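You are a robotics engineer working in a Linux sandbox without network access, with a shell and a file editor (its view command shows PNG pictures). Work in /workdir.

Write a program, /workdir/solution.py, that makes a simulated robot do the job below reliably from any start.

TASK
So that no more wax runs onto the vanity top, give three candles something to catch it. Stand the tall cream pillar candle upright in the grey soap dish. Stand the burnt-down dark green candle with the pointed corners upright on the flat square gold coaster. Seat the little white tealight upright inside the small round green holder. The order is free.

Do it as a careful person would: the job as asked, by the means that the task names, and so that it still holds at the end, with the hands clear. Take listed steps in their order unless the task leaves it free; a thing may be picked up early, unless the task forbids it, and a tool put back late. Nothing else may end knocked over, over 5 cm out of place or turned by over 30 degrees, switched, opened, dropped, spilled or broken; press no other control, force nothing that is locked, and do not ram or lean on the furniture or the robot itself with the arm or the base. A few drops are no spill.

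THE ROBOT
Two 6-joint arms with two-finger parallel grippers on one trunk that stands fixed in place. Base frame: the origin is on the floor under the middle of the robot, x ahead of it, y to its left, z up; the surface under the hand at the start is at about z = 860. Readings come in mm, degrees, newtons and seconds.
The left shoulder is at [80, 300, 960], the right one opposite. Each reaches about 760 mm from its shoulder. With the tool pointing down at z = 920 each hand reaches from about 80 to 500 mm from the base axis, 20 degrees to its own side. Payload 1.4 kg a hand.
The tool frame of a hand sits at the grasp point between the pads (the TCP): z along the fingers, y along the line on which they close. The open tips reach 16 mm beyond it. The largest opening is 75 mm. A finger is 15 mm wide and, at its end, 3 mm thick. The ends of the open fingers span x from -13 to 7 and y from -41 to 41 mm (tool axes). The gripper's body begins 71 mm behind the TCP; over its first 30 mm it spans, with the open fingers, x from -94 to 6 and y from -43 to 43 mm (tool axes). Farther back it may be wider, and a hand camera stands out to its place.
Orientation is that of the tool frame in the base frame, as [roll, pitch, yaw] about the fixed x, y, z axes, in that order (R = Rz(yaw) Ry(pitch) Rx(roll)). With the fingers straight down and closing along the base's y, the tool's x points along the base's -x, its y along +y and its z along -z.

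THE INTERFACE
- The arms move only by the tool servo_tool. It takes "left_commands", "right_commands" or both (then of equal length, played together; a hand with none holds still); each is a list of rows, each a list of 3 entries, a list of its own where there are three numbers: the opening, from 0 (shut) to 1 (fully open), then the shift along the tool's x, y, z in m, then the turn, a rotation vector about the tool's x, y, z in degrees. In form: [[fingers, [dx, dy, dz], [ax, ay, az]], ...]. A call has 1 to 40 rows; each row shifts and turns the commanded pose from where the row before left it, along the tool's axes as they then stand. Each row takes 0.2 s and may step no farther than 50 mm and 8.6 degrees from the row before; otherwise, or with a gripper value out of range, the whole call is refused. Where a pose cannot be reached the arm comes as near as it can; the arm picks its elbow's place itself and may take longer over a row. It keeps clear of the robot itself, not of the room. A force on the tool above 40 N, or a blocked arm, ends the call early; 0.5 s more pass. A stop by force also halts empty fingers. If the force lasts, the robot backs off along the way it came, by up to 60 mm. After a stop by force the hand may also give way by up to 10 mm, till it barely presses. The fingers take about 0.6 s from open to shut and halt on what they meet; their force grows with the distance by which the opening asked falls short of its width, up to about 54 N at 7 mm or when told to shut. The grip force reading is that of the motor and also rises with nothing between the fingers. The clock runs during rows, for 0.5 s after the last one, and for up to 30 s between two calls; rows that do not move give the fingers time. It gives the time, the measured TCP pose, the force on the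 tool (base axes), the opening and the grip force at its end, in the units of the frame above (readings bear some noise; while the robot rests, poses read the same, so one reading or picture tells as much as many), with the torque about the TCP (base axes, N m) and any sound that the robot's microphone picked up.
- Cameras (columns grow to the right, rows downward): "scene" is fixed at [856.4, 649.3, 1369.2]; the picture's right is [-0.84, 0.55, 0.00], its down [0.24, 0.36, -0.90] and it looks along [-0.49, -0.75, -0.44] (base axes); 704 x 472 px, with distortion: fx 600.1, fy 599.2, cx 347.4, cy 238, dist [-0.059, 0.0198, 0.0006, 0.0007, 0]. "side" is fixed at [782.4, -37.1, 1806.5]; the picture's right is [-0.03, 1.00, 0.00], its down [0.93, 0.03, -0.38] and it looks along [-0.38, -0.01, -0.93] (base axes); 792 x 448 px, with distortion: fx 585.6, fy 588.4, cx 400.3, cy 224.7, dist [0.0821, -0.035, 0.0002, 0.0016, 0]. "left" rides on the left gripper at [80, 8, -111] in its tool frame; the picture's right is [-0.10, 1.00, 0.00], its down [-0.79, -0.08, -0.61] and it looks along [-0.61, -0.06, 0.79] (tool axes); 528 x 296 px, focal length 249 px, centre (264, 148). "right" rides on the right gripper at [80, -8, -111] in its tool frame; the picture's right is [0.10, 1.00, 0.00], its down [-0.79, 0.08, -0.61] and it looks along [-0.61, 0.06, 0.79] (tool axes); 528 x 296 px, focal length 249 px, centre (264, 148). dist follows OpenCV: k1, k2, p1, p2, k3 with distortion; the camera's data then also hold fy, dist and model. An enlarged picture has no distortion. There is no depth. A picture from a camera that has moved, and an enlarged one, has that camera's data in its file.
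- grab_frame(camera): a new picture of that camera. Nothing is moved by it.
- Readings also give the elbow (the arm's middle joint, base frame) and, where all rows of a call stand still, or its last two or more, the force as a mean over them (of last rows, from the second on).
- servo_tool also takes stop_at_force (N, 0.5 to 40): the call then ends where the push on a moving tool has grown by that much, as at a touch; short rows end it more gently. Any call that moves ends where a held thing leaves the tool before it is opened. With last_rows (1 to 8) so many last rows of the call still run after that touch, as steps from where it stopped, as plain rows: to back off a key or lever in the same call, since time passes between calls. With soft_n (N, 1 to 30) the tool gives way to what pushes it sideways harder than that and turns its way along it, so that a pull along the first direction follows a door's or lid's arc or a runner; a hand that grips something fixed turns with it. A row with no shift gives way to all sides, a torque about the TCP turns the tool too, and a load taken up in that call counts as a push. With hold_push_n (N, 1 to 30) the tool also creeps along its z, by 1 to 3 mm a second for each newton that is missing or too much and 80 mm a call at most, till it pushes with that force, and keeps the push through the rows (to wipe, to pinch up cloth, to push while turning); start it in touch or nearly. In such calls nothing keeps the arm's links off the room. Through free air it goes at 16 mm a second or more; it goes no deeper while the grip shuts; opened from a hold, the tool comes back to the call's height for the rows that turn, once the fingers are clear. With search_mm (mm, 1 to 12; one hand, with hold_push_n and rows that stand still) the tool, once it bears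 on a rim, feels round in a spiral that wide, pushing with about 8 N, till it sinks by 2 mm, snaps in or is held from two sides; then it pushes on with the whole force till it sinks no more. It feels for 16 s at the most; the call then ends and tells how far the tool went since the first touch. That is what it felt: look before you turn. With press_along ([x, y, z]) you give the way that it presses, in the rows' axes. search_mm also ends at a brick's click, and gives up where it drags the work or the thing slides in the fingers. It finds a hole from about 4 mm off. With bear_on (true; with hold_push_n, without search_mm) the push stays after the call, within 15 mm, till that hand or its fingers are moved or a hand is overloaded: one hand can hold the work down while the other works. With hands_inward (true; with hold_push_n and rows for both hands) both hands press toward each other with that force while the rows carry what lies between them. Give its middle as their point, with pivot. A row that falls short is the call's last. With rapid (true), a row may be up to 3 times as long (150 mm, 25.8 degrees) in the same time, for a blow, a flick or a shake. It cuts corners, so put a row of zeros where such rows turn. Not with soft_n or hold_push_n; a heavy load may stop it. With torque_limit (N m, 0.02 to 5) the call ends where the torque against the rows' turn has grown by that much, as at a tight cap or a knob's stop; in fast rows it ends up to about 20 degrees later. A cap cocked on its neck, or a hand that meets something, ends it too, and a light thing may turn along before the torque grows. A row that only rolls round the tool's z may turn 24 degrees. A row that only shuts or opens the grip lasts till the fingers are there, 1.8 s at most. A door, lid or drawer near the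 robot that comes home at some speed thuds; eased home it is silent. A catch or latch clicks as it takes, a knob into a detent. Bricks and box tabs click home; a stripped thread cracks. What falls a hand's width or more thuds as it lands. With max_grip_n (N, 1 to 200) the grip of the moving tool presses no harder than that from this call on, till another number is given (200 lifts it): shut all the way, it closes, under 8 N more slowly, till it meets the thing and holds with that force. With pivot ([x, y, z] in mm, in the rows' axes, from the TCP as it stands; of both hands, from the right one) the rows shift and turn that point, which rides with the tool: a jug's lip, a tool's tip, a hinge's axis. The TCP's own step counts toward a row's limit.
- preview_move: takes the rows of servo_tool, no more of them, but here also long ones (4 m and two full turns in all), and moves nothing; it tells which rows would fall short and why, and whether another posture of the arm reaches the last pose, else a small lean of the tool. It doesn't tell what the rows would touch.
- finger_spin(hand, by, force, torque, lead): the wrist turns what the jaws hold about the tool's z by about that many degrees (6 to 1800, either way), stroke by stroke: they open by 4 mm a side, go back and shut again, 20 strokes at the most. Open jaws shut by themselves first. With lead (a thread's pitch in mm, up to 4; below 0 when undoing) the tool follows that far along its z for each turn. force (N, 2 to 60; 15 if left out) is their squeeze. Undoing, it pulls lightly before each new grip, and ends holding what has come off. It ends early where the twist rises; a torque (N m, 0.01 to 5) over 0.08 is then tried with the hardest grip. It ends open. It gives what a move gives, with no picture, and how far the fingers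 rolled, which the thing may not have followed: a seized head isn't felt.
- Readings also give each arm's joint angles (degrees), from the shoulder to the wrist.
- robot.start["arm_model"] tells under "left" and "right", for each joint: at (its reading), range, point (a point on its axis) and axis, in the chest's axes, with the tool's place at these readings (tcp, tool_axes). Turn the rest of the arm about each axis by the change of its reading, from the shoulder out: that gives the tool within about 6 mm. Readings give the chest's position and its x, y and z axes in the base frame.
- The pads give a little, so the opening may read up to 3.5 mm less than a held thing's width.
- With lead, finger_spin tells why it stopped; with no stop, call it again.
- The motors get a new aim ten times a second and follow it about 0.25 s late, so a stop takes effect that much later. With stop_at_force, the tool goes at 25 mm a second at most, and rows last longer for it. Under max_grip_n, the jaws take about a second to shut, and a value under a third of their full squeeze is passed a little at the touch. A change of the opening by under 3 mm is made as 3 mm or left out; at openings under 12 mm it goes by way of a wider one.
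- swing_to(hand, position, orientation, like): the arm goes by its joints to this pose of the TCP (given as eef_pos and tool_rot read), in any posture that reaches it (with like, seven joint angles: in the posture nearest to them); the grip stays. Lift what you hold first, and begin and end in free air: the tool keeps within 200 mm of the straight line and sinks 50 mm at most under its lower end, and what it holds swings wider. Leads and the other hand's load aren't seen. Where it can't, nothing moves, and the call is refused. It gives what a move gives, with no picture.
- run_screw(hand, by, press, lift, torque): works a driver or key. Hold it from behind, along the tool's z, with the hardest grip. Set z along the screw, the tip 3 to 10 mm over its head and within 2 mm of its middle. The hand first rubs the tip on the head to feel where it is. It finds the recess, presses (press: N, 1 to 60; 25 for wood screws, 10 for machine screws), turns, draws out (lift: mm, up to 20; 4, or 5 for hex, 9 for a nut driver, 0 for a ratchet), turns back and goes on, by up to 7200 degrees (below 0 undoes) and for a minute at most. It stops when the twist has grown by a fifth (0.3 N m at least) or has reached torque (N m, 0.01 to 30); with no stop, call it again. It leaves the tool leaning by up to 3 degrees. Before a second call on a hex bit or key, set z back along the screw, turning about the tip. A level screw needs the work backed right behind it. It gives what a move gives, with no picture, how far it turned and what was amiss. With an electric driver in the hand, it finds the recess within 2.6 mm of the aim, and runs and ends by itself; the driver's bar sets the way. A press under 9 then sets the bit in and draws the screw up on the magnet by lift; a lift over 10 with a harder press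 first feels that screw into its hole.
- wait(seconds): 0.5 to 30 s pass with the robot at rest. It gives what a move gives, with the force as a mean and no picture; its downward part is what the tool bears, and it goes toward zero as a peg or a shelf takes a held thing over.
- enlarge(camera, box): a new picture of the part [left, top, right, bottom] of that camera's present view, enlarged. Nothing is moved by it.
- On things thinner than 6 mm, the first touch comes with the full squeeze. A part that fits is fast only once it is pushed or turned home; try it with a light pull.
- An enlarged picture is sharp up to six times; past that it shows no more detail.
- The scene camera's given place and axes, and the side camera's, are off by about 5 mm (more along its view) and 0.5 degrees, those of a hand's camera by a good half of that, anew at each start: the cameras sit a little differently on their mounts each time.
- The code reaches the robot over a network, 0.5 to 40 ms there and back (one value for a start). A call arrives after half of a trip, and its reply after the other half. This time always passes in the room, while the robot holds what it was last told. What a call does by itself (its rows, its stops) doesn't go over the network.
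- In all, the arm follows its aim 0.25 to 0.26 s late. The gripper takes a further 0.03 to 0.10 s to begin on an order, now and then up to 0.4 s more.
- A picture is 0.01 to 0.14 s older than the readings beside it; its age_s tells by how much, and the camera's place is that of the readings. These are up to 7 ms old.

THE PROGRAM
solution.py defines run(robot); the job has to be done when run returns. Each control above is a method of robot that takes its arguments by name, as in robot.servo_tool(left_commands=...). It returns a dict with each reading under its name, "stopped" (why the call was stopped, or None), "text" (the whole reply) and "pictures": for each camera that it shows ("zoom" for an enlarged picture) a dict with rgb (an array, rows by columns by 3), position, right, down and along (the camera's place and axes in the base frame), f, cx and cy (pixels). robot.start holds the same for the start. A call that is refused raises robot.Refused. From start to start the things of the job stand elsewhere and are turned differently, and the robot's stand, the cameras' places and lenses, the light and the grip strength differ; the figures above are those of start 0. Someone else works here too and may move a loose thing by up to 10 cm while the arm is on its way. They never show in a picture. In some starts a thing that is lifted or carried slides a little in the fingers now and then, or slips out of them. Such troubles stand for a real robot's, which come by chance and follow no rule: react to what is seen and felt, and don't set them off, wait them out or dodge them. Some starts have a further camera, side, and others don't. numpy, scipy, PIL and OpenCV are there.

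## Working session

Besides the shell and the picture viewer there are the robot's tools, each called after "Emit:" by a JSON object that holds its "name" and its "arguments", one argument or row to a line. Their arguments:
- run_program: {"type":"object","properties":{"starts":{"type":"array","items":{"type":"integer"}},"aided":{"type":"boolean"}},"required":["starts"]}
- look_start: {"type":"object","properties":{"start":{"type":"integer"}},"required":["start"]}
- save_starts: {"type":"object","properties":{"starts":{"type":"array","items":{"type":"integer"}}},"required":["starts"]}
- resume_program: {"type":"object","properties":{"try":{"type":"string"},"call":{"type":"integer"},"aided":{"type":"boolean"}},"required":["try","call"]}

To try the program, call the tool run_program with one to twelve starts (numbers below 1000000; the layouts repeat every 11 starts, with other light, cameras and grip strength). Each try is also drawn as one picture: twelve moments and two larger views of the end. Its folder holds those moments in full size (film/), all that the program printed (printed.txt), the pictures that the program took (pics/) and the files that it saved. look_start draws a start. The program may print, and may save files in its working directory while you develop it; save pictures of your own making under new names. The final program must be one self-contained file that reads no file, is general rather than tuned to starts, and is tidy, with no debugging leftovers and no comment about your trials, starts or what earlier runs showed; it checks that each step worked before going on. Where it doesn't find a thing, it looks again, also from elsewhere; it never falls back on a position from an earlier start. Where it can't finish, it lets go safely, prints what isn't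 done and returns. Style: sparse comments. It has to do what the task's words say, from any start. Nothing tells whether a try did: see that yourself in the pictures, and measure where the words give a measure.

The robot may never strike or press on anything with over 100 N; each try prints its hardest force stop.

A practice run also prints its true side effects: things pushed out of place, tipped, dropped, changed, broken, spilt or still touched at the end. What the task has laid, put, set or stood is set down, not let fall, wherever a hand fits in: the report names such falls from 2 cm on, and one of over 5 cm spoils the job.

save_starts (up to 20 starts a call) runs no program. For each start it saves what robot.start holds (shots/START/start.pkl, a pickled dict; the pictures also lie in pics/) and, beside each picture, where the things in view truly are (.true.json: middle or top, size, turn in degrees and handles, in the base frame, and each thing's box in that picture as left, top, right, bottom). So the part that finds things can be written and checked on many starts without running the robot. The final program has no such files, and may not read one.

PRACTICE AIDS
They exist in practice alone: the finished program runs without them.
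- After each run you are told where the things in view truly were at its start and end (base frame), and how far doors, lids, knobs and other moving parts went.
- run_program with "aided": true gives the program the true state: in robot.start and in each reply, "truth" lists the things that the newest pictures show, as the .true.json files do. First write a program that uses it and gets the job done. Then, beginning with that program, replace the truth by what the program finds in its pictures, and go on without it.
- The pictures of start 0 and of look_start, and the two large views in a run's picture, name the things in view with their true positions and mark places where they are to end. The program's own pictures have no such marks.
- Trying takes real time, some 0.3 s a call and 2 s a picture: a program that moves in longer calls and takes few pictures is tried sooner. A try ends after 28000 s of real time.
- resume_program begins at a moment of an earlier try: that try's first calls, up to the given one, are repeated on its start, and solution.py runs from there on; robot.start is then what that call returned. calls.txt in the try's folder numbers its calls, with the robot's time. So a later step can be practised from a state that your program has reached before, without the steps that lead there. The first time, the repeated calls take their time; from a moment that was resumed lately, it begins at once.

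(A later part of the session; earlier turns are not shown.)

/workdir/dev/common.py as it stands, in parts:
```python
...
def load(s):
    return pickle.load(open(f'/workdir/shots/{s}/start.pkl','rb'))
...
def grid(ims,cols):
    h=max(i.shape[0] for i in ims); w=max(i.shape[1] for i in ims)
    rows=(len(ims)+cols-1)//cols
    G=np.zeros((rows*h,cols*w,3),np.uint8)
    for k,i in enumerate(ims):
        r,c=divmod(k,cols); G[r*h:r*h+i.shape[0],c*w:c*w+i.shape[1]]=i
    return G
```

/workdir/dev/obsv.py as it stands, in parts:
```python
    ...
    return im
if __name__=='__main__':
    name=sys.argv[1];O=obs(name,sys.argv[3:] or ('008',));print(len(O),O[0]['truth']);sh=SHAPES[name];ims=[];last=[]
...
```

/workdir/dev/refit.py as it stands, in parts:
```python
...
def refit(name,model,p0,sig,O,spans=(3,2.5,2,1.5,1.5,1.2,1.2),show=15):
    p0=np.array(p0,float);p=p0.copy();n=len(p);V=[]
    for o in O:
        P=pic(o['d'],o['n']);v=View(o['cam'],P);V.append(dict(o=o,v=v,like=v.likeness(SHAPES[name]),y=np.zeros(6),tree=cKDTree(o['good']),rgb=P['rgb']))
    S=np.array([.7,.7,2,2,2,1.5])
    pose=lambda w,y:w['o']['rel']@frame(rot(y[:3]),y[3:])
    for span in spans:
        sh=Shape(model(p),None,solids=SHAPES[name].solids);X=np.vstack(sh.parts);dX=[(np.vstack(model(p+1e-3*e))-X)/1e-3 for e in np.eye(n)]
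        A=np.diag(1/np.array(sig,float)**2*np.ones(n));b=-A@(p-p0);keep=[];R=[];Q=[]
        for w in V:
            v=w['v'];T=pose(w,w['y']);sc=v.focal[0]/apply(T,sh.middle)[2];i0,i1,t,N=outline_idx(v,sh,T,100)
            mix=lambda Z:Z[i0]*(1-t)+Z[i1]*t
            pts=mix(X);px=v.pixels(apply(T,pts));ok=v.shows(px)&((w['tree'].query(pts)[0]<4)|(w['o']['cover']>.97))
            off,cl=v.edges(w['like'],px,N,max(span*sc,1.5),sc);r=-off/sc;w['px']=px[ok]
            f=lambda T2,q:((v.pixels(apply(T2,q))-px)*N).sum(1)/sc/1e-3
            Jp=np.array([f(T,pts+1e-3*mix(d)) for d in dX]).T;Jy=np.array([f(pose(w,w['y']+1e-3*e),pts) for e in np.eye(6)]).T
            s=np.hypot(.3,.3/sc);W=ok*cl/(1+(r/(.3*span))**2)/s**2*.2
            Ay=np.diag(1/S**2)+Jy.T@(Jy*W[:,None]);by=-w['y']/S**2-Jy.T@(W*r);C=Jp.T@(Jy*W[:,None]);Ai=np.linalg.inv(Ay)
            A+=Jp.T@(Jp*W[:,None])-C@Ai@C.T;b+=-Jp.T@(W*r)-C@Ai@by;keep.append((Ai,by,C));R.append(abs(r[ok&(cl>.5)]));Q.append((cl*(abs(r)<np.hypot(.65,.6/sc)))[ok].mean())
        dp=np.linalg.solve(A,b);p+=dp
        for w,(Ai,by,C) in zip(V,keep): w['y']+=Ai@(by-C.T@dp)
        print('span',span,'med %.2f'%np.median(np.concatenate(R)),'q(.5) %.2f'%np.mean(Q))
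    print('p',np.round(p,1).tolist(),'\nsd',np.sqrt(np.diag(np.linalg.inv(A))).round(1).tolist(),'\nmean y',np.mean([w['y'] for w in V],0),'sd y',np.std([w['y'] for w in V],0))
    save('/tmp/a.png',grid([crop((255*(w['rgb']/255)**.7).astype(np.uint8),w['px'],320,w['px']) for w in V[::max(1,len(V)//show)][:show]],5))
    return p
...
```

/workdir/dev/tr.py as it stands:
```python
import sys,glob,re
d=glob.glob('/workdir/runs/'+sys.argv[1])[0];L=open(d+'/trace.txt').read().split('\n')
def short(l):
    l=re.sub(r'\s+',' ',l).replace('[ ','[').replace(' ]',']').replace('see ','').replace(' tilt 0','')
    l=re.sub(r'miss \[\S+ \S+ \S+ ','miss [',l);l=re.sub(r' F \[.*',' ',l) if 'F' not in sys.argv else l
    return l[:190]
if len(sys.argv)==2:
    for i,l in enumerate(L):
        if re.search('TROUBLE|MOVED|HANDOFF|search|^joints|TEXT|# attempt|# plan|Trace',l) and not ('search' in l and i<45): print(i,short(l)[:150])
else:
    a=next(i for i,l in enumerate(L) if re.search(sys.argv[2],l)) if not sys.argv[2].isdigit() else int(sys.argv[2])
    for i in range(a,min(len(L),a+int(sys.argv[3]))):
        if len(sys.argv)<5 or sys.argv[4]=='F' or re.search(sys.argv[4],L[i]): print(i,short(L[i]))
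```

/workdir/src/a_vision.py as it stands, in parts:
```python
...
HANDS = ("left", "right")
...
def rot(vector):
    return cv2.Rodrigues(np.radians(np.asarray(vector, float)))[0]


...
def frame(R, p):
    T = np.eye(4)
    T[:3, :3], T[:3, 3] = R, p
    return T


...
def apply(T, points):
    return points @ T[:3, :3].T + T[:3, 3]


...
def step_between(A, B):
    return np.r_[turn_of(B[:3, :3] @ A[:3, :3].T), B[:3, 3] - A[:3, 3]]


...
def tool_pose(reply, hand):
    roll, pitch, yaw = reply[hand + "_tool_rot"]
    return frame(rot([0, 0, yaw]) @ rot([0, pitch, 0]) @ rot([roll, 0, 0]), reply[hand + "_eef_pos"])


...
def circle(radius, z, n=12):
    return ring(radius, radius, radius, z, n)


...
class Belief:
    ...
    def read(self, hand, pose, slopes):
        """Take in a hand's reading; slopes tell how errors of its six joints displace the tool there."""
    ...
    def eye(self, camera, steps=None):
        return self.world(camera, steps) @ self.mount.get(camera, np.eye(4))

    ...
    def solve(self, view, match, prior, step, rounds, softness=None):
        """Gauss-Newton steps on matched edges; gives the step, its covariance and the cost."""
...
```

```bash
cd /workdir/dev; python tr.py 009_start6 148 100; echo; python tr.py 009_start2 288 115 'mv|#|right ' 
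```

```text
148  t75 c93 green right q0.91 c1.00 k0.9 ok [601.3 -29.9 860.] yaw0 lean0.1 d0.1 err [1.3 2.2 0.] H [-2.4 -0.5 -0.7 -3.5 -1.6 3.1]
149  c94 84s mv r n2 at [536.6 -30.9 947.1] miss [0.4 -1.8 6.3] lead [0.2 -0.8 -1.6] gap 75.0 0.1 
150  c95 84s mv r n1 at [537.5 -29.9 943.9] miss [1.1 -0.6 2.9] lead [-0. 0.3 -5.3] gap 75.0 0.2 
151  c96 85s mv r n1 at [536.6 -29.1 941.3] miss [0.3 0.1 0.3] lead [-0.7 0.7 -7.1] gap 75.0 0.1 
152  t76 c97 green right q0.91 c1.00 k0.9 ok [601.5 -29.2 860.] yaw-0 lean0.1 d0.7 err [1.5 2.8 0.] H [-2.6 -0.2 -0.6 -4.1 -2.5 3.6]
153  c98 86s mv r n3 at [546.8 -27.1 925.2] miss [-3.6 2.3 -3.7] lead [-0.6 0.5 -7.2] gap 75.0 0.1 
154  c99 87s mv r n3 at [563.1 -28.4 916.5] miss [-0.5 0.6 0.1] lead [1.5 -0.9 -5.] gap 75.0 0.3 
155  t77 c100 green right q0.95 c1.00 k0.9 ok [600.9 -29.3 860.] yaw-1 lean0.1 d0.7 err [0.9 2.8 0.] H [-2.5 -0.2 -0.4 -3. 0. 3.6]
156  c101 89s mv r n3 at [578.9 -27.9 900.4] miss [-0.1 -0.3 -0.4] lead [2. -1.1 -4.9] gap 75.0 0.1 
157  c102 90s mv r n3 at [596.9 -28.8 888.] miss [0.9 0.6 1.9] lead [2. -0.9 -4.7] gap 75.0 0.0 
158  t78 c103 green right q0.95 c0.98 k0.9 ok [600.4 -29.1 860.] yaw-1 lean0.1 d0.4 err [0.4 2.9 0.] H [-2.6 -0.3 -0.1 -3.2 1.3 3.4]
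159  c104 91s mv r n1 at [596.7 -28.1 886.9] miss [1.3 1. 0.8] lead [1.8 -1.2 -5.5] gap 75.0 0.1 
160  c105 92s mv r n1 at [596.5 -28.2 887.] miss [1.1 0.9 0.9] lead [1.1 -1.8 -6.] gap 75.0 0.0 
161 # grip right green candle
162  c106 93s mv r n3 at [596.5 -28.2 887.] miss [1.1 0.9 0.9] lead [1.1 -1.8 -6.] gap 59.7 35.2 
163  t79 c107 green right q0.82 c0.96 k0.9 ok [597.7 -28.6 862.] yaw-0 lean0.2 d3.4 err [-2.3 3.3 2.] H [-2.6 -0.3 -0.1 -3.3 1.3 3.4]
164 # lift right green candle
165  c108 95s mv r n2 at [596.6 -28.4 887.4] miss [1.2 0.7 1.3] lead [3.5 -0.5 0.5] gap 59.7 34.9 
166  c109 96s mv r n3 at [593.8 -28.2 888.4] miss [2.4 0.1 -10.6] lead [2.8 -0.9 -0.3] gap 59.7 34.5 
167  c110 97s mv r n4 at [586.5 -31.4 902.8] miss [0.4 -3.1 -7.8] lead [1.4 -1. 6.1] gap 59.7 34.6 
168  c111 98s mv r n2 at [585.1 -30.2 907.8] miss [-1.1 -2. -2.8] lead [1.2 0.8 10.7] gap 59.7 35.0 
169  t80 c112 green scene q0.74 c0.68 k0.8 ok HANDOFF [590.2 -29.2 881.3] yaw-1 lean2.7 d4.5 err [0.8 8.1 2.3] tilt 1 
170  t81 c113 green right q0.79 c0.95 k0.9 ok [589.4 -29.2 880.8] yaw-1 lean2.8 d0.1 err [0.1 8.2 1.8] tilt 1 H [-0.8 -0.1 -1.4 -5.5 4. 8.2]
171  search coaster scene False
172  t82 c116 coaste left q0.94 c1.00 k0.9 ok [540.1 -166.6 860.] yaw90 lean0.1 d0.6 err [0.1 3.4 -0.] H [0.1 -0.2 2.7 4.2 -0.8 -5.7]
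173  search coaster left True
174 # carry right green candle [540.1 -166.6 885.]
175  c117 102s mv r n4 at [576.1 -60. 907.2] miss [-1. 2.4 1.2] lead [2.3 2. 12.7] gap 59.7 34.6 
176  t83 c118 green right q0.80 c0.95 k0.9 ok [575.5 -61.3 883.] yaw-1 lean2.3 d0.4 err [2.1 4.8 1.] tilt 1 H [-0.8 -0.2 -1.5 -5.7 3.9 8.6]
177  search coaster scene False
178  t84 c121 coaste left q1.00 c1.00 k0.9 ok [540.5 -167.4 860.] yaw0 lean0.1 d0.2 err [0.5 2.6 -0.] H [0.1 -0.2 2.7 4.4 -0.8 -5.6]
179  search coaster left True
180  c122 104s mv r n4 at [564.9 -96.3 908.9] miss [-0.5 0.7 2.2] lead [3.1 0.5 12.1] gap 59.7 35.0 
181  t85 c123 green right q0.80 c0.95 k0.9 ok [564.1 -97.3 885.1] yaw-1 lean1.4 d0.1 err [1.3 4.4 0.1] tilt 1 H [-0.8 -0.3 -1.5 -6. 3.9 8.8]
182  t86 c123 coaste right q1.00 c0.50 k0.7 ok [543.9 -166.6 860.] yaw1 lean0.1 d3.4 err [3.9 3.4 -0.] H [-0.5 0.4 -1.3 -6.6 4. 7.7]
183  c124 106s mv r n4 at [553.1 -130.9 909.1] miss [0.1 0.6 1.2] lead [3.6 -0. 10.8] gap 59.7 34.3 
184  t87 c125 green right q0.80 c0.95 k0.9 ok [552.1 -131.9 885.2] yaw-0 lean0.5 d0.3 err [1.2 4.4 0.2] tilt 2 H [-0.4 0.2 -1.4 -6.9 3.8 7.8]
185  t88 c125 coaste right q0.95 c0.46 k0.4 ok [545.4 -166.1 860.] yaw0 lean0.1 d1.6 err [5.4 3.9 -0.] H [-0.7 0. -1.4 -8.2 4.4 6.5]
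186  c126 108s mv r n4 at [541.1 -165.4 909.8] miss [0.3 0.6 1.] lead [3.8 -0.4 10.2] gap 59.1 31.6 
187  t89 c127 green right q0.77 c0.96 k0.9 ok [539.8 -166.1 885.1] yaw-1 lean0.7 d1.0 err [2. 5.5 2.1] tilt 5 H [-0.7 -0.1 -1.5 -8.4 4.3 6.5]
188  t90 c127 coaste right q0.94 c0.62 k0.3 ok [546.6 -165.6 860.] yaw0 lean0.1 d1.3 err [6.6 4.4 -0.] H [-1.2 -0.3 -1.2 -9.2 4.3 4.9]
189 # line_up right green candle -0.5798656729962285
190  t91 c128 green scene q0.94 c0.66 k0.8 ok [540.6 -165.4 886.3] yaw-1 lean1.3 d1.4 err [2.4 6.9 3.3] tilt 5 
191  t92 c128 coaste scene q0.86 c0.70 k0.4 ok [542.8 -167.8 860.] yaw0 lean0.1 d5.2 err [2.8 2.2 -0.] 
192  t93 c129 green right q0.79 c0.96 k0.9 ok [540.2 -168.1 884.9] yaw-1 lean1.3 d0.4 err [2.2 4.2 1.9] tilt 5 H [-0.8 0.2 -1. -7.6 2.4 4.9]
193  t94 c129 coaste right q0.95 c0.62 k0.3 ok [543.1 -167.8 860.] yaw0 lean0.1 d0.3 err [3.1 2.2 -0.] H [-0.9 0.2 -1. -7.4 2.2 4.3]
194  c130 112s mv r n4 at [543.3 -166.1 910.] miss [2. 0.7 14.2] lead [3.8 -0.6 9.7] gap 59.1 31.7 
195  c131 113s mv r n3 at [541.9 -166.9 899.] miss [0.5 -0.2 3.3] lead [2.6 -1. 1.2] gap 59.1 31.5 
196  c132 114s mv r n1 at [540.7 -169.2 894.7] miss [-0.8 -2.5 -0.9] lead [2.3 -0.9 -0.8] gap 59.1 31.4 
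197  c133 115s mv r n1 at [540.2 -167.6 894.2] miss [-1.3 -1. -1.4] lead [2.8 0.6 -0.2] gap 59.1 31.3 
198  c134 115s mv r n1 at [540.3 -166.9 894.1] miss [-1.2 -0.2 -1.5] lead [3.5 1.2 0.6] gap 59.1 31.8 
199  c135 116s mv r n1 at [541.9 -166.6 895.1] miss [0.4 0.1 -0.5] lead [4.2 1.3 1.5] gap 59.1 31.5 
200  t95 c136 green scene q0.88 c0.65 k0.9 ok [544.7 -168.3 870.5] yaw-1 lean0.3 d1.8 err [2.6 5.6 2.5] tilt 4 
201  t96 c136 coaste scene q0.96 c0.60 k0.1 ok [542.6 -168.1 860.] yaw-0 lean0.1 d0.3 err [2.6 1.9 -0.] 
202  t97 c137 green right q0.74 c0.96 k0.9 ok [544.1 -168.5 870.5] yaw-1 lean0.3 d0.4 err [2. 5.3 2.5] tilt 4 H [-0.8 0.2 -0.9 -8.8 1.2 4.9]
203  t98 c137 coaste right q0.91 c0.53 k0.2 ok [542.7 -167.9 860.] yaw-0 lean0.1 d0.3 err [2.7 2.1 -0.] H [-1. 0.2 -0.8 -7.7 -0.2 4.7]
204  c138 119s mv r n1 at [541.6 -167.8 894.8] miss [0.4 -1.1 -0.6] lead [4.2 1.2 1.7] gap 59.1 31.8 
205  c139 119s mv r n1 at [541.1 -166.8 895.] miss [-0.1 -0. -0.4] lead [3.9 1.8 2.] gap 59.1 31.4 
206  t99 c140 green scene q0.84 c0.66 k0.9 ok [543. -167.9 869.6] yaw-1 lean0.3 d0.4 err [1.9 4.1 1.6] tilt 3 
207  t100 c140 coaste scene q0.95 c0.59 k0.0 ok [542.4 -167.9 860.] yaw-0 lean0.1 d0.3 err [2.4 2.1 -0.] 
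208  t101 c141 green right q0.72 c0.96 k0.9 ok [542.4 -168. 869.3] yaw-1 lean0.2 d0.3 err [1.3 3.9 1.3] tilt 3 H [-0.9 0.2 -0.8 -8. -0.2 5.3]
209  t102 c141 coaste right q0.89 c0.54 k0.1 ok [542.5 -167.8 860.] yaw-0 lean0.1 d0.2 err [2.5 2.2 -0.] H [-0.9 0.2 -0.7 -7.6 -0.5 4.9]
210 # lower right [542.5 -167.8 860.]
211  c142 122s mv r n3 at [542. -166.2 891.7] miss [1. 0.4 3.1] lead [4.2 1.9 2.4] gap 59.1 31.2 
212  c143 123s mv r n3 at [543.7 -165.7 890.2] miss [2.7 1. 4.7] lead [3.6 1.6 0.5] gap 59.1 31.7 
213  c144 124s mv r n2 at [544.5 -165.6 890.] miss [3.4 1.1 4.5] lead [2. 1. -2.3] gap 59.1 31.5 
214  c145 125s mv r n2 at [544.6 -166.6 889.6] miss [3.5 0.1 4.1] lead [-0.1 0.3 -5.] gap 59.1 31.1 
215  c146 126s mv r n2 at [544.6 -166.3 889.2] miss [3.6 0.4 3.7] lead [-2.2 0.3 -7.4] gap 59.1 31.6 
216  c147 126s mv r n2 at [544.5 -166.3 889.2] miss [3.5 0.4 3.7] lead [-4.4 0. -9.6] gap 59.1 31.6 
217  c148 128s mv r n2 at [544.2 -165.9 889.2] miss [3.2 0.8 3.7] lead [-6.5 -0.2 -11.8] gap 59.1 31.5 
218  t103 c149 green scene q0.82 c0.66 k0.9 ok [546.7 -166.9 862.8] yaw-0 lean1.1 d1.2 err [1.2 3.4 -0.3] tilt 3 
219  t104 c149 coaste scene q0.66 c0.46 k0.0 ok [542.3 -168.5 860.] yaw-0 lean0.1 d0.8 err [2.3 1.5 -0.] 
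220  t105 c150 coaste right q0.87 c0.56 k0.1 ok [542.6 -168.4 860.] yaw-0 lean0.1 d0.4 err [2.6 1.6 -0.] H [-0.8 0.4 -0.7 -8. -1.2 4.5]
221  t106 c150 green right q0.75 c0.96 k0.9 ok [546.1 -167.2 863.] yaw-1 lean0.5 d0.8 err [1. 3. -0.] tilt 3 H [-0.7 0.4 -0.7 -8. -1. 5.]
222 # let_go right green candle
223 # withdraw right green candle
224  c151 130s mv r n3 at [539.9 -166.6 883.1] miss [-1.7 0.5 -2.4] lead [-6.5 -0.2 -11.8] gap 75.0 0.1 
225  c152 131s mv r n3 at [533. -169.1 880.] miss [-7. -2.6 -15.] lead [-4.8 -0.7 -9.4] gap 75.0 0.0 
226  c153 132s mv r n3 at [518. -167.9 900.] miss [2.8 0.1 -3.3] lead [-0.6 0.9 -0.4] gap 75.0 0.0 
227  c154 134s mv r n4 at [498.6 -165.6 926.4] miss [1. 1.4 -0.3] lead [-2.3 0.9 1.6] gap 75.0 0.2 
228  c155 135s mv r n3 at [479.2 -166.9 949.8] miss [-0.6 -0.9 -0.2] lead [-2.8 0.1 1.8] gap 75.0 0.0 
229  t107 c156 coaste right q0.87 c0.59 k0.1 ok [542.8 -168.5 860.] yaw0 lean0.1 d0.4 err [2.8 1.5 -0.] H [-0.7 0.4 -0.6 -8.8 0.3 3.2]
230  t108 c156 green right q0.89 c1.00 k0.9 ok [547.7 -167.9 861.3] yaw-2 lean1.8 d1.8 err [3.1 2. -0.7] H [-0.8 0.4 -0.6 -8.6 0.3 3.]
231  c157 136s mv r n3 at [478.4 -166.2 951.8] miss [-0.6 -0.9 -0.4] lead [-2.8 0.1 1.8] gap 75.0 0.1 
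232 # park right
233  c158 137s mv r n1 at [477.2 -167.1 955.7] miss [-1.4 -0.9 -6.] lead [0. 0. 0.] gap 75.0 0.1 
234  c159 140s mv r n9 at [304.6 -332.8 1069.] miss [-0.3 1.1 -2.7] lead [0. 0. 0.] gap 75.0 0.0 
235  t109 c160 green scene q0.83 c0.92 k0.8 ok [546.6 -168. 862.2] yaw-1 lean1.6 d1.4 err [2.1 1.8 0.2] 
236  t110 c160 coaste scene q0.72 c0.47 k0.1 ok [542.5 -169.3 860.] yaw-0 lean0.1 d0.8 err [2.5 0.7 -0.] 
237 # survey
238  t111 c161 pillar scene q0.90 c0.89 k0.9 ok [458.3 224.4 869.9] yaw4 lean0.2 d0.0 err [0.4 0.2 0.4] 
239  t112 c161 soap d scene q0.80 c0.79 k0.9 ok [458.9 224.3 860.] yaw4 lean0.1 d0.0 err [0.9 0.4 -0.] 
240  t113 c161 holder scene q0.98 c0.66 k0.9 ok [403.9 21.1 860.] yaw-0 lean0.0 d0.0 err [0.9 -1. -0.] 
241  t114 c161 green scene q0.86 c1.00 k0.9 ok [546.4 -168.5 862.1] yaw-1 lean1.4 d0.1 err [1.8 1.2 0.1] 
242  t115 c161 coaste scene q0.69 c0.47 k0.1 ok [542.3 -169.9 860.] yaw-0 lean0.0 d0.5 err [2.3 0.1 -0.] 
243  t116 c161 tealig scene q0.88 c1.00 k1.0 ok [414.7 -188.4 860.] yaw-0 lean0.1 d0.0 err [1.6 -0.4 0.5] 
244  t117 c162 pillar left q0.91 c0.97 k0.9 ok [458.2 224.3 869.9] yaw4 lean0.2 d0.2 err [0.3 0.1 0.4] H [0. -0.3 2.5 3.9 -1.6 -5.2]
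245  t118 c162 soap d left q0.91 c0.76 k0.8 ok [458.7 224.2 860.] yaw4 lean0.1 d0.3 err [0.7 0.2 -0.] H [0. -0.3 2.5 4. -1.6 -5.3]
246  t119 c163 tealig right q1.00 c1.00 k1.0 ok [414.7 -188.2 860.] yaw0 lean0.1 d0.3 err [1.7 -0.2 0.5] H [0.1 -1.9 -1.6 -10.4 -3.9 2.6]
247 # done? green candle True [4.1 1.3 0.1] lean 1.4

290  t166 c178 green right q0.80 c0.93 k0.9 ok [542. -116.8 889.6] yaw2 lean1.6 d0.0 err [1.1 0.1 3.6] H [0.1 4.7 -1.5 9.5 -7.1 8.2]
291  t167 c178 coaste right q0.79 c0.75 k0.4 ok HANDOFF [538.7 -118.5 859.7] yaw-0 lean0.2 d0.0 err [-1.3 1.5 -0.3] H [0.6 4.5 -1.4 15.9 -4.9 3.]
292  c179 174s mv r n5 at [540. -118.6 905.] miss [1.4 -0.6 12.8] lead [3.4 -0.6 12.] gap 59.7 36.2 
293  c180 175s mv r n2 at [538. -117.9 898.] miss [-0.5 0. 5.8] lead [2.6 -0.3 4.3] gap 59.7 36.0 
294  c181 176s mv r n1 at [537. -118.8 891.1] miss [-1.4 -0.8 -1.1] lead [2.9 -0.3 0.8] gap 59.7 36.3 
295  c182 177s mv r n1 at [537.5 -118.2 891.7] miss [-0.9 -0.2 -0.5] lead [3.7 0.2 1.5] gap 59.7 36.2 
296  c183 177s mv r n1 at [538.7 -117.8 892.3] miss [0.3 0.2 0.1] lead [4.3 0.3 1.9] gap 59.7 36.2 
299  t170 c185 coaste right q0.86 c0.64 k0.2 ok [538.5 -118.5 859.7] yaw-0 lean0.2 d0.2 err [-1.5 1.5 -0.3] H [0.2 4.8 -1.4 14.7 -4.8 4.8]
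300  t171 c185 green right q0.76 c0.95 k0.9 ok [543.8 -117.2 868.3] yaw1 lean0.5 d0.5 err [-2.1 3.6 0.3] tilt 2 H [0.3 4.9 -1.4 14.5 -4.6 5.3]
301  c186 180s mv r n2 at [536.9 -117.2 887.3] miss [1.1 1.1 -5.8] lead [4.2 0.2 1.9] gap 59.7 36.0 
302  c187 181s mv r n1 at [536.7 -118.8 887.4] miss [0.8 -0.5 -5.7] lead [3.5 -0.5 5.3] gap 59.7 36.5 
303  c188 182s mv r n1 at [536.6 -119. 890.3] miss [0.8 -0.8 -2.7] lead [3. -0.2 8.7] gap 59.7 36.1 
304  c189 182s mv r n1 at [537. -118.8 893.1] miss [1.1 -0.5 -0.] lead [2.5 0.3 10.4] gap 59.7 36.6 
305  c190 183s mv r n1 at [537. -118.9 893.1] miss [1.1 -0.6 -0.] lead [1.9 0.5 10.4] gap 59.7 35.9 
306  c191 184s mv r n1 at [536.1 -119.2 893.1] miss [0.2 -0.9 0.1] lead [1.3 0.9 10.4] gap 59.7 36.5 
311  t176 c195 green right q0.75 c0.92 k0.9 ok [537.8 -119.1 869.4] yaw1 lean0.6 d0.6 err [-3.6 5.8 1.4] tilt 1 H [0.3 4.9 -1.5 14.6 -4.6 5.5]
312  t177 c195 coaste right q0.94 c0.54 k0.2 ok HANDOFF [538.5 -118.8 859.7] yaw0 lean0.2 d0.0 err [-1.5 1.2 -0.3] H [0.2 4.8 -1.6 15.2 -7.9 3.8]
313  c196 187s mv r n2 at [533.7 -120.6 895.] miss [-3.2 -2.1 2.2] lead [1.4 1.3 10.6] gap 59.7 35.9 
314  c197 188s mv r n1 at [536.5 -118.8 899.4] miss [-0.4 -0.3 6.7] lead [3.3 2.6 9.3] gap 59.7 35.8 
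315  c198 189s mv r n2 at [536.2 -119.3 896.3] miss [-0.6 -0.8 3.5] lead [3.5 2.8 5.3] gap 59.7 36.0 
316  c199 190s mv r n1 at [536.3 -118.5 893.1] miss [-0.5 -0. 0.3] lead [3.9 3.3 3.2] gap 59.7 35.7 
321  t182 c203 green right q0.77 c0.94 k0.9 ok [539.9 -118. 869.4] yaw1 lean0.5 d0.5 err [-4.4 3. 1.4] tilt 1 H [0.2 4.4 -1.6 14.4 -7.3 5.2]
322  t183 c203 coaste right q0.92 c0.57 k0.2 ok [538.5 -118.9 859.7] yaw0 lean0.2 d0.2 err [-1.5 1.2 -0.3] H [0.8 4.3 -1.4 14.4 -8. 4.]
323 # lower right [538.5 -118.9 859.7]
324  c204 193s mv r n3 at [537.8 -117.9 888.6] miss [1.3 0.7 2.8] lead [4.1 3.3 3.2] gap 59.7 35.9 
325  c205 194s mv r n3 at [538.6 -116.7 887.2] miss [2. 1.9 4.4] lead [3.3 2.9 1.5] gap 59.7 35.9 
326  c206 195s mv r n2 at [540.4 -116.7 887.2] miss [3.7 1.7 4.4] lead [2.1 1.7 -1.1] gap 59.7 36.1 
327  c207 196s mv r n2 at [540.2 -116.4 887.1] miss [3.5 2.1 4.3] lead [-0.1 0.7 -3.8] gap 59.7 35.6 
328  c208 197s mv r n2 at [540.3 -117.1 886.9] miss [3.6 1.5 4.1] lead [-2.2 -0.6 -6.3] gap 59.7 36.8 
329  c209 198s mv r n2 at [540.1 -116.4 886.7] miss [3.4 2.2 3.9] lead [-4.4 -1.5 -8.8] gap 59.7 36.0 
330  c210 199s mv r n2 at [540.4 -117.1 886.5] miss [3.7 1.4 3.7] lead [-6.4 -2.8 -11.1] gap 59.7 35.9 
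334  t187 c213 coaste right q0.91 c0.61 k0.2 ok [538.8 -118.3 859.7] yaw-0 lean0.2 d0.2 err [-1.2 1.7 -0.3] H [1. 4.7 -1.4 13.9 -5.7 3.8]
335  t188 c213 green right q0.76 c0.95 k0.9 ok [544.3 -114.5 862.8] yaw1 lean0.3 d0.1 err [-1.8 3.4 0.8] tilt 2 H [1.1 4.9 -1.3 13.7 -5.7 4.3]
336  c214 203s mv r n4 at [536. -117.6 887.9] miss [-4.4 -2.6 -12.4] lead [-8.5 -3.8 -13.2] gap 59.7 36.0 
337 # carry right green candle [538.9 -118.3 884.7]
338  c215 204s mv r n2 at [525.2 -122.8 889.9] miss [-10.1 -4.8 -18.1] lead [-5.9 -2.3 -5.7] gap 59.7 35.9 
339  t189 c216 green right q0.80 c0.95 k0.9 ok [525.8 -123.5 865.9] yaw1 lean4.8 d0.8 err [-2.8 2.5 0.8] tilt 5 H [1.2 4.9 -1.3 13.8 -5.9 4.5]
340  t190 c216 coaste right q0.66 c0.46 k0.1 FAIL HANDOFF [538.9 -118.3 859.7] yaw-0 lean0.2 d0.0 err [-1.1 1.7 -0.3] 
343  t193 c219 coaste right q0.76 c0.46 k0.1 ok [538.7 -118.7 859.7] yaw0 lean0.2 d0.3 err [-1.3 1.3 -0.3] H [1. 4.9 -1.2 14.2 -5.1 4.1]
344  c220 207s mv r n4 at [530.2 -119. 898.9] miss [-6.2 -1.5 -8.7] lead [0.2 0.5 5.3] gap 59.7 36.1 
345  c221 208s mv r n2 at [535.8 -116.9 904.6] miss [-0.9 0.4 -2.9] lead [3.9 1.4 10.5] gap 59.7 36.4 
346  c222 208s mv r n1 at [538.1 -119.4 909.8] miss [1.5 -0.8 1.7] lead [4.5 1.2 12.2] gap 59.7 35.6 
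347  t194 c223 green right q0.79 c0.94 k0.9 ok [540.2 -119.8 886.5] yaw-0 lean0.1 d0.8 err [-3.9 3.3 2.5] tilt 1 H [1. 4.9 -1.3 14. -5.3 4.1]
348  t195 c223 coaste right q0.95 c0.71 k0.4 ok [538.6 -118.9 859.7] yaw-0 lean0.2 d0.2 err [-1.4 1.1 -0.3] H [0.9 4.9 -1.4 15.5 -6.2 3.4]
349 # line_up right green candle -0.7285439557486253
352  t198 c225 green right q0.79 c0.93 k0.9 ok [541.5 -119. 884.6] yaw-0 lean0.7 d0.5 err [-2.2 4. 0.6] tilt 1 H [1. 5.3 -1.4 15. -5.7 4.8]
353  t199 c225 coaste right q0.97 c0.71 k0.4 ok [538.6 -118.6 859.7] yaw-0 lean0.2 d0.3 err [-1.4 1.4 -0.3] H [1. 5.2 -1.4 15. -6.1 4.4]
354  c226 212s mv r n4 at [536.8 -119.6 897.7] miss [1.8 -0.9 4.3] lead [3.4 1.2 11.4] gap 59.7 35.7 
355  c227 213s mv r n1 at [534.7 -119.4 896.4] miss [-0.1 -0.7 3.] lead [2.3 1.7 8.8] gap 59.7 36.2 
356  c228 214s mv r n1 at [534.6 -118.7 896.2] miss [-0.2 -0.1 2.8] lead [2.4 2.1 7.] gap 59.7 35.9 
357  c229 214s mv r n1 at [534. -118.6 895.1] miss [-0.8 0. 1.7] lead [2.5 2.1 5.3] gap 59.7 36.0 
362  t204 c233 green right q0.80 c0.95 k0.9 ok [536.7 -118.2 871.7] yaw-1 lean0.5 d0.4 err [-4.5 4.6 1.7] tilt 2 H [1. 5.3 -1.5 14.6 -6.3 4.3]
363  t205 c233 coaste right q0.91 c0.57 k0.2 ok [538.5 -118.8 859.7] yaw-0 lean0.2 d0.1 err [-1.5 1.2 -0.3] H [1. 5.3 -1.5 14.4 -7.8 4.5]
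364  c234 218s mv r n1 at [534.9 -118.8 895.] miss [-0.8 0. 2.] lead [3. 2. 4.5] gap 59.7 35.8 
365  c235 218s mv r n1 at [534.7 -119. 893.8] miss [-0.9 -0.2 0.8] lead [3.5 2. 3.3] gap 59.7 35.9 
366  c236 219s mv r n1 at [534.9 -119.5 893.3] miss [-0.7 -0.7 0.3] lead [4.1 2.1 2.9] gap 59.7 35.7 
367  c237 220s mv r n1 at [534.7 -119. 891.9] miss [-0.9 -0.1 -1.2] lead [4.5 2.4 2.7] gap 59.7 35.9 
368  c238 221s mv r n1 at [535. -119.4 892.1] miss [-0.6 -0.5 -1.] lead [5.1 2.5 3.4] gap 59.7 35.7 
369  c239 221s mv r n1 at [535.2 -118.6 892.8] miss [-0.4 0.2 -0.3] lead [5.5 2.8 4.1] gap 59.7 36.4 
373  t209 c242 green right q0.80 c0.95 k0.9 ok [539.6 -118.1 868.1] yaw-1 lean0.4 d0.3 err [-2.2 3. 0.1] tilt 1 H [1. 5.5 -1.5 14. -7.6 5.4]
374  t210 c242 coaste right q0.88 c0.57 k0.2 ok [538.6 -118.9 859.7] yaw0 lean0.2 d0.0 err [-1.4 1.1 -0.3] H [1. 5.5 -1.5 13.9 -7.9 4.9]
375 # lower right [538.6 -118.9 859.7]
376  c243 224s mv r n3 at [539. -118.1 892.8] miss [4. 0.7 6.4] lead [5.6 2.4 4.6] gap 59.7 36.1 
377  c244 226s mv r n4 at [538.1 -118.4 887.6] miss [3.1 0.4 4.2] lead [3.1 2. 0.8] gap 59.7 35.2 
378  c245 226s mv r n2 at [537.8 -117.3 887.5] miss [2.8 1.6 4.1] lead [1.3 1.7 -1.7] gap 59.7 35.2 
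379  c246 227s mv r n2 at [538. -117.1 887.3] miss [2.9 1.7 3.8] lead [-0.4 0.7 -4.2] gap 59.7 36.2 
380  c247 228s mv r n2 at [538.1 -118.1 887.7] miss [3. 0.8 4.2] lead [-2.1 -0.3 -6.5] gap 59.7 35.4 
381  c248 229s mv r n2 at [537.7 -117.5 886.8] miss [2.6 1.4 3.3] lead [-3.9 -0.8 -9.1] gap 59.7 35.7 
382  c249 230s mv r n2 at [537.9 -118.7 887.] miss [2.8 0.2 3.6] lead [-5.4 -1.7 -11.1] gap 59.7 36.1 
387  t215 c253 coaste right q0.92 c0.60 k0.1 ok [538.8 -118.6 859.7] yaw-0 lean0.2 d0.3 err [-1.2 1.4 -0.3] H [0.8 5.7 -1.5 13.8 -6.7 4.5]
388  t216 c253 green right q0.77 c0.95 k0.9 ok [541.8 -116.8 862.9] yaw-0 lean0.9 d0.1 err [-1.6 2.9 -0.1] tilt 2 H [0.8 5.8 -1.5 13.6 -6.7 4.9]
389 # let_go right green candle
390 # withdraw right green candle
391  c254 234s mv r n3 at [534.5 -119. 883.5] miss [-0.5 -1.1 -0.1] lead [-5.4 -1.7 -11.1] gap 74.5 0.1 
392  c255 235s mv r n3 at [526.9 -121.2 880.6] miss [-7.1 -1.9 -14.9] lead [-4.9 -0.6 -11.] gap 74.5 0.1 
393  c256 236s mv r n3 at [512.7 -119.3 898.1] miss [3.3 1.7 -5.6] lead [-0.6 0.6 -2.1] gap 74.5 0.0 
394  c257 237s mv r n4 at [491.6 -120.7 925.3] miss [-0.5 0.1 -1.9] lead [-2.6 -0.4 1.3] gap 74.5 0.1 
395  c258 239s mv r n4 at [473.5 -120.6 948.4] miss [-1.1 -0.3 -2.1] lead [-2.4 -0.5 2.4] gap 74.5 0.0 
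396  t217 c259 coaste right q0.87 c0.55 k0.1 ok [538.7 -118.5 859.7] yaw-0 lean0.2 d0.1 err [-1.3 1.5 -0.3] H [1.2 5.3 -1.6 12. -8.6 4.]
397  t218 c259 green right q0.93 c1.00 k0.9 ok [542.5 -117.9 861.2] yaw-2 lean1.6 d1.3 err [-1.2 3. -0.8] H [1.2 5.3 -1.6 12.1 -8.6 3.9]
398  c260 240s mv r n3 at [473.7 -121.1 950.4] miss [-1. -0.3 -2.2] lead [-2.4 -0.5 2.4] gap 74.5 0.0 
399 # park right
400  c261 241s mv r n1 at [471.8 -122.4 952.9] miss [-1.7 -1.2 -7.6] lead [0. 0. 0.] gap 74.5 0.1 
401  c262 244s mv r n10 at [295.2 -313.4 1069.8] miss [-1. 0.3 -0.9] lead [0. 0. 0.] gap 74.5 0.1 
```

```bash
cd /workdir/dev; cat common.py | head -40; cat kin.py | head -60; python - <<'E'
import pickle,numpy as np
L=pickle.load(open('../runs/009_start6/log.pkl','rb'))
print(L[0][2]['arm_model']['right'])
for k,kw,r in L[140:143]:
    print(k,{a:(b if a!='right_commands' else b[:1]) for a,b in kw.items()}); print({a:b for a,b in r.items() if a not in('pictures','truth')})
E
```

```text
import pickle, json, glob, numpy as np, cv2
def load(s):
    return pickle.load(open(f'/workdir/shots/{s}/start.pkl','rb'))
def truth(s):
    out={}
    for f in glob.glob(f'/workdir/shots/{s}/pics/*.true.json'):
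        for t in json.load(open(f))['things']:
            n=t['name']+(' top' if 'top' in t and 'centre' not in t else '')
            out[n]=t
    return out
def save(p,rgb): cv2.imwrite(p,cv2.cvtColor(np.ascontiguousarray(rgb),cv2.COLOR_RGB2BGR))
def grid(ims,cols):
    h=max(i.shape[0] for i in ims); w=max(i.shape[1] for i in ims)
    rows=(len(ims)+cols-1)//cols
    G=np.zeros((rows*h,cols*w,3),np.uint8)
    for k,i in enumerate(ims):
        r,c=divmod(k,cols); G[r*h:r*h+i.shape[0],c*w:c*w+i.shape[1]]=i
    return G
import numpy as np
from scipy.spatial.transform import Rotation as Rot
from scipy.optimize import least_squares
class Kin:
    def __init__(s,m,chest):
        s.at=np.array(m['at']);s.rng=np.array(m['range']);s.pt=np.array(m['point'])+chest;s.ax=np.array(m['axis'])
        s.tcp=np.array(m['tcp'])+chest;s.R=np.array(m['tool_axes']).T
    def fk(s,q):
        R=np.eye(3);t=np.zeros(3)
        for i in range(7):
            Ri=Rot.from_rotvec(s.ax[i]*np.radians(q[i]-s.at[i])).as_matrix()
            t=t+R@(s.pt[i]-Ri@s.pt[i]);R=R@Ri
        return R@s.tcp+t,R@s.R
    def ik(s,p,R,q0=None):
        idx=[0,1,3,4,5,6]
        q=s.at.copy() if q0 is None else np.array(q0,float)
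        def f(x):
            q[idx]=x;pp,RR=s.fk(q)
            return np.r_[pp-p,200*Rot.from_matrix(RR@R.T).as_rotvec()]
        r=least_squares(f,q[idx],bounds=(s.rng[idx,0],s.rng[idx,1]))
        q[idx]=r.x
        return q,np.linalg.norm(r.fun)
def tool(az,tilt):
    return Rot.from_euler('z',az,degrees=True).as_matrix()@Rot.from_euler('y',-tilt,degrees=True).as_matrix()@np.diag([-1.,1,-1])
{'at': [-0.3, 26.65, 0.0, 93.32, 60.0, 90.4, -0.24], 'range': [[-148.0, 173.0], [-88.0, 118.0], [0.0, 0.0], [2.0, 175.0], [-88.0, 88.0], [2.0, 178.0], [-118.0, 118.0]], 'point': [[60.0, -300.0, -40.9], [80.0, -300.1, 0.0], [80.0, -300.1, 0.0], [198.4, -300.7, 235.9], [440.6, -301.9, 165.5], [480.2, -302.2, 91.5], [440.7, -302.2, 56.2]], 'axis': [[0.0, 0.0, 1.0], [0.0052, 1.0, 0.0], [0.0, 0.0, 0.0], [0.0052, 1.0, 0.0], [0.0052, 1.0, 0.0], [-1.0, 0.0052, -0.0003], [0.0003, -0.007, -1.0]], 'slides': [False, False, False, False, False, False, False], 'tcp': [396.7, -303.1, -74.8], 'tool_axes': [[-1.0, 0.0009, -0.0003], [0.0009, 1.0, -0.007], [0.0003, -0.007, -1.0]]}
enlarge {'camera': 'scene', 'box': [173, 196, 349, 314]}
{'stopped': None, 'text': '3.98 times; it has an f, cx and cy of its own', '3.98 times; it has an f, cx and cy of its own': ''}
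grab_frame {'camera': 'right'}
{'stopped': None, 'text': 'taken', 'taken': ''}
servo_tool {'right_commands': [[0.0, [0.0013806468525684624, 0.00019290596897274796, 0.0016662670966152808], [-0.0025386510421740267, 0.005100182143233382, -0.08297112199436663]]]}
{'stopped': None, 'text': "clock: 121.6\nleft_eef_pos: [302.8, 330.7, 1068.0]\nleft_tool_rot: [-178.4, 35.2, 153.7]\nleft_contact_force: [0.7, -0.4, -0.5]\nleft_ft_torque: [0.04, 0.01, 0.04]\nleft_finger_gap: 75.0\nleft_finger_force: 0.0\nleft_joint angles: [-17.8, -19.4, 0.0, 103.0, 70.7, 65.1, -38.9]\nleft_elbow: [-5.1, 279.0, 1209.3]\nright_eef_pos: [539.5, -167.8, 889.1]\nright_tool_rot: [-178.8, 39.8, 179.1]\nright_contact_force: [-0.5, -1.6, 0.4]\nright_ft_torque: [0.0, 0.03, 0.04]\nright_finger_gap: 59.1\nright_finger_force: 31.2\nright_joint angles: [18.6, 28.9, 0.0, 95.3, 18.1, 103.5, 15.3]\nright_elbow: [199.7, -253.1, 1190.9]\nright joints allow a turn about the tool's z of: [100.0, -130.0]\nchest position: [0.0, 0.2, 960.1]\nchest axes: [[1.0, 0.0, 0.0], [0.0, 1.0, 0.0], [0.0, 0.0, 1.0]]", 'clock': 121.6, 'left_eef_pos': [302.8, 330.7, 1068.0], 'left_tool_rot': [-178.4, 35.2, 153.7], 'left_contact_force': [0.7, -0.4, -0.5], 'left_ft_torque': [0.04, 0.01, 0.04], 'left_finger_gap': 75.0, 'left_finger_force': 0.0, 'left_joint angles': [-17.8, -19.4, 0.0, 103.0, 70.7, 65.1, -38.9], 'left_elbow': [-5.1, 279.0, 1209.3], 'right_eef_pos': [539.5, -167.8, 889.1], 'right_tool_rot': [-178.8, 39.8, 179.1], 'right_contact_force': [-0.5, -1.6, 0.4], 'right_ft_torque': [0.0, 0.03, 0.04], 'right_finger_gap': 59.1, 'right_finger_force': 31.2, 'right_joint angles': [18.6, 28.9, 0.0, 95.3, 18.1, 103.5, 15.3], 'right_elbow': [199.7, -253.1, 1190.9], "right joints allow a turn about the tool's z of": [100.0, -130.0], 'chest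 position': [0.0, 0.2, 960.1], 'chest axes': [[1.0, 0.0, 0.0], [0.0, 1.0, 0.0], [0.0, 0.0, 1.0]]}
```

```bash
cd /workdir/dev; cat > lag.py <<'E'
import pickle,sys,numpy as np
exec(open('../src/a_vision.py').read())
def slopes(model,angles):
    link,hinges=np.eye(4),[]
    for point,axis,turn in zip(model["point"],model["axis"],angles-model["at"]):
        hinges.append((apply(link,point),link[:3,:3]@axis))
        link=link@frame(rot(axis*turn),point-rot(axis*turn)@point)
    tool=link@frame(model["tool_axes"].T,model["tcp"]);tcp=tool[:3,3]
    return np.array([np.r_[axis,np.radians(np.cross(axis,tcp-point))] for point,axis in hinges[:2]+hinges[3:]]).T
def series(run,hand):
    L=pickle.load(open(f'../runs/{run}/log.pkl','rb'))
    model={k:np.array(v) for k,v in L[0][2]['arm_model'][hand].items()}
    C=tool_pose(L[0][2],hand);q0=np.array(L[0][2][hand+'_joint angles']);out=[]
    for n,(k,kw,r) in enumerate(L):
        if k=='servo_tool' and hand+'_commands' in kw:
            for g,s,t in kw[hand+'_commands']: C=C@frame(rot(t),np.array(s)*1000)
            q=np.array(r[hand+'_joint angles']);T=tool_pose(r,hand)
            lag=np.linalg.solve(slopes(model,q),step_between(T,C))
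            out.append((n,np.delete(q,2),np.delete(q-q0,2),lag,r[hand+'_finger_gap'],r['stopped'] or 'reach' in r['text']));q0=q
    return out
if __name__=='__main__':
    import matplotlib;matplotlib.use('Agg');import matplotlib.pyplot as plt
    runs=sys.argv[1:]
    fig,ax=plt.subplots(6,len(runs),figsize=(16,12),squeeze=False)
    for c,run in enumerate(runs):
        run,hand=run.split(':');S=series(run,hand)
        lag=np.array([s[3] for s in S]);dq=np.array([s[2] for s in S]);gap=np.array([s[4] for s in S])
        for j in range(6):
            col=np.where(dq[:,j]>0.25,'r',np.where(dq[:,j]<-0.25,'b','0.6'))
            ax[j,c].scatter(range(len(S)),lag[:,j],c=col,s=14);ax[j,c].plot(lag[:,j],c='0.8',lw=.5);ax[j,c].grid()
            for i in np.where(gap<70)[0]: ax[j,c].axvspan(i-.5,i+.5,color='y',alpha=.1,lw=0)
        ax[0,c].set_title(run+hand)
    plt.tight_layout();plt.savefig('/tmp/a.png',dpi=90)
E
python -c "import matplotlib" && python lag.py 009_start6:right 009_start2:right 009_start3:left
```

```text
Traceback (most recent call last):
  File "<string>", line 1, in <module>
    import matplotlib
ModuleNotFoundError: No module named 'matplotlib'
```

```bash
cd /workdir/dev; python - <<'E'
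s=open('lag.py').read()
s=s[:s.index("if __name__")]+'''if __name__=='__main__':
    runs=sys.argv[1:];W,H=1500//len(runs),170
    G=np.full((6*H,W*len(runs),3),255,np.uint8)
    for c,run in enumerate(runs):
        run,hand=run.split(':');S=series(run,hand)
        lag=np.array([s[3] for s in S]);dq=np.array([s[2] for s in S]);gap=np.array([s[4] for s in S])
        for j in range(6):
            im=G[j*H:(j+1)*H,c*W:(c+1)*W];k=H/2/[1.5,2,2,2.5,2.5,2.5][j]
            X=lambda i:int(10+i*(W-20)/len(S));Y=lambda v:int(H/2-v*k)
            for i in np.where(gap<70)[0]: cv2.rectangle(im,(X(i-.5),0),(X(i+.5),H),(210,250,255),-1)
            for v in np.arange(-2,2.1,.5): cv2.line(im,(0,Y(v)),(W,Y(v)),(120,120,120) if v==0 else (220,220,220))
            cv2.rectangle(im,(0,0),(W,H),(0,0,0))
            for i in range(len(S)):
                cv2.circle(im,(X(i),Y(np.clip(lag[i,j],-9,9))),2,(0,0,255) if dq[i,j]>.25 else (255,0,0) if dq[i,j]<-.25 else (150,150,150),-1)
    cv2.imwrite('/tmp/a.png',G)
'''
open('lag.py','w').write(s)
E
python lag.py 009_start6:right 009_start2:right 009_start3:left
```

```text
(no output)
```

View /tmp/a.png

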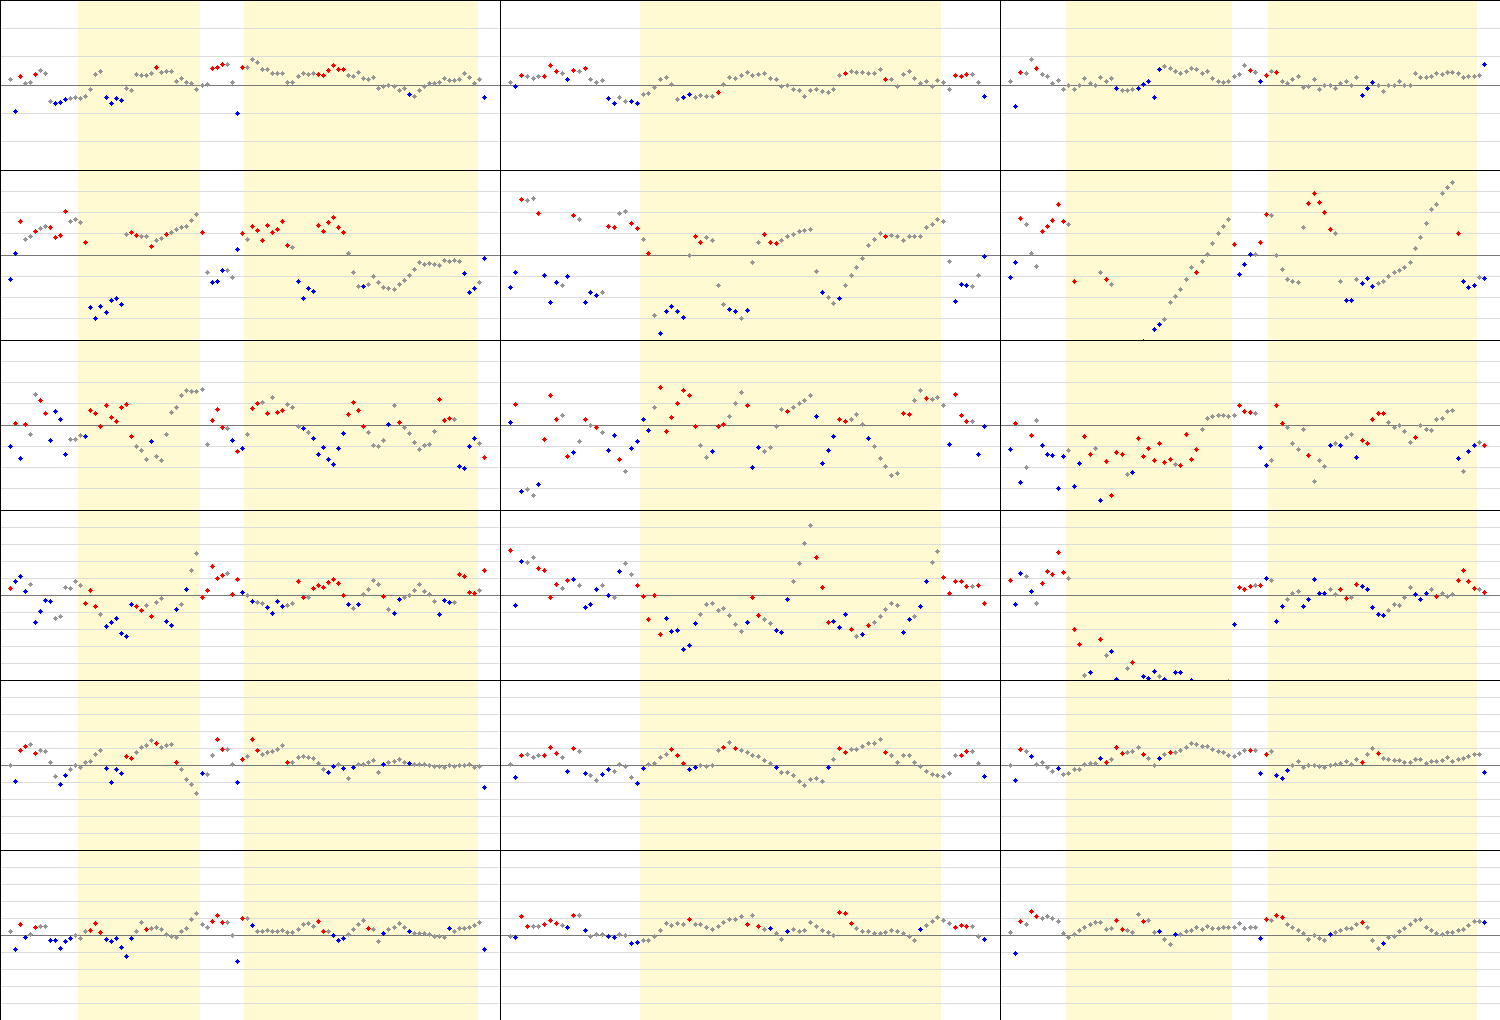

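```bash
cd /workdir/dev; cat > lag2.py <<'E'
from lag import *
import glob,os
np.set_printoptions(precision=2,suppress=True,linewidth=200)
for d in sorted(glob.glob('../runs/00[89]*')):
  for hand in HANDS:
    try:S=series(os.path.basename(d),hand)
    except Exception as e: continue
    if len(S)<30: continue
    out=[];same=[]
    for j in range(6):
        last=None;v=[];w=[]
        for n,q,dq,lag,gap,bad in S:
            if bad: break
            if abs(dq[j])>.25 and abs(dq).max()<9:
                if last and abs(last[2]-gap)<3: (v if np.sign(dq[j])!=last[0] else w).append((lag[j]-last[1])*np.sign(dq[j]))
                last=(np.sign(dq[j]),lag[j],gap)
        out.append(np.median(v)/2 if v else np.nan);same.append(np.median(np.abs(w)) if w else np.nan)
    print(os.path.basename(d),hand[0],len(S),np.array(out),np.array(same))
E
python lag2.py
```

```text
009_start2 l 91 [0.16 0.79 0.21 0.18 0.26 0.12] [0.05 0.17 0.28 0.2  0.11 0.13]
009_start2 r 83 [0.14 0.8  0.3  0.1  0.29 0.1 ] [0.07 0.14 0.35 0.42 0.08 0.07]
009_start3 l 90 [ nan 0.84 0.28 0.23 0.08 0.03] [0.27 0.21 0.34 0.28 0.25 0.12]
009_start3 r 38 [ nan 1.01 0.33 0.5  0.32 0.32] [0.07 0.23 0.29 0.18 0.22 0.12]
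009_start6 l 39 [ nan 1.23 0.64 0.54  nan  nan] [ nan 0.05 0.16 0.24  nan  nan]
009_start6 r 95 [0.26 0.77 0.15 0.19 0.35 0.14] [0.05 0.19 0.26 0.24 0.19 0.19]
009_start9 l 44 [ nan 1.11 0.37 0.11  nan  nan] [0.04 0.38 0.41 0.51 0.15  nan]
009_start9 r 175 [0.22 0.73 0.28 0.02 0.34 0.26] [0.06 0.32 0.49 0.27 0.04 0.2 ]
```

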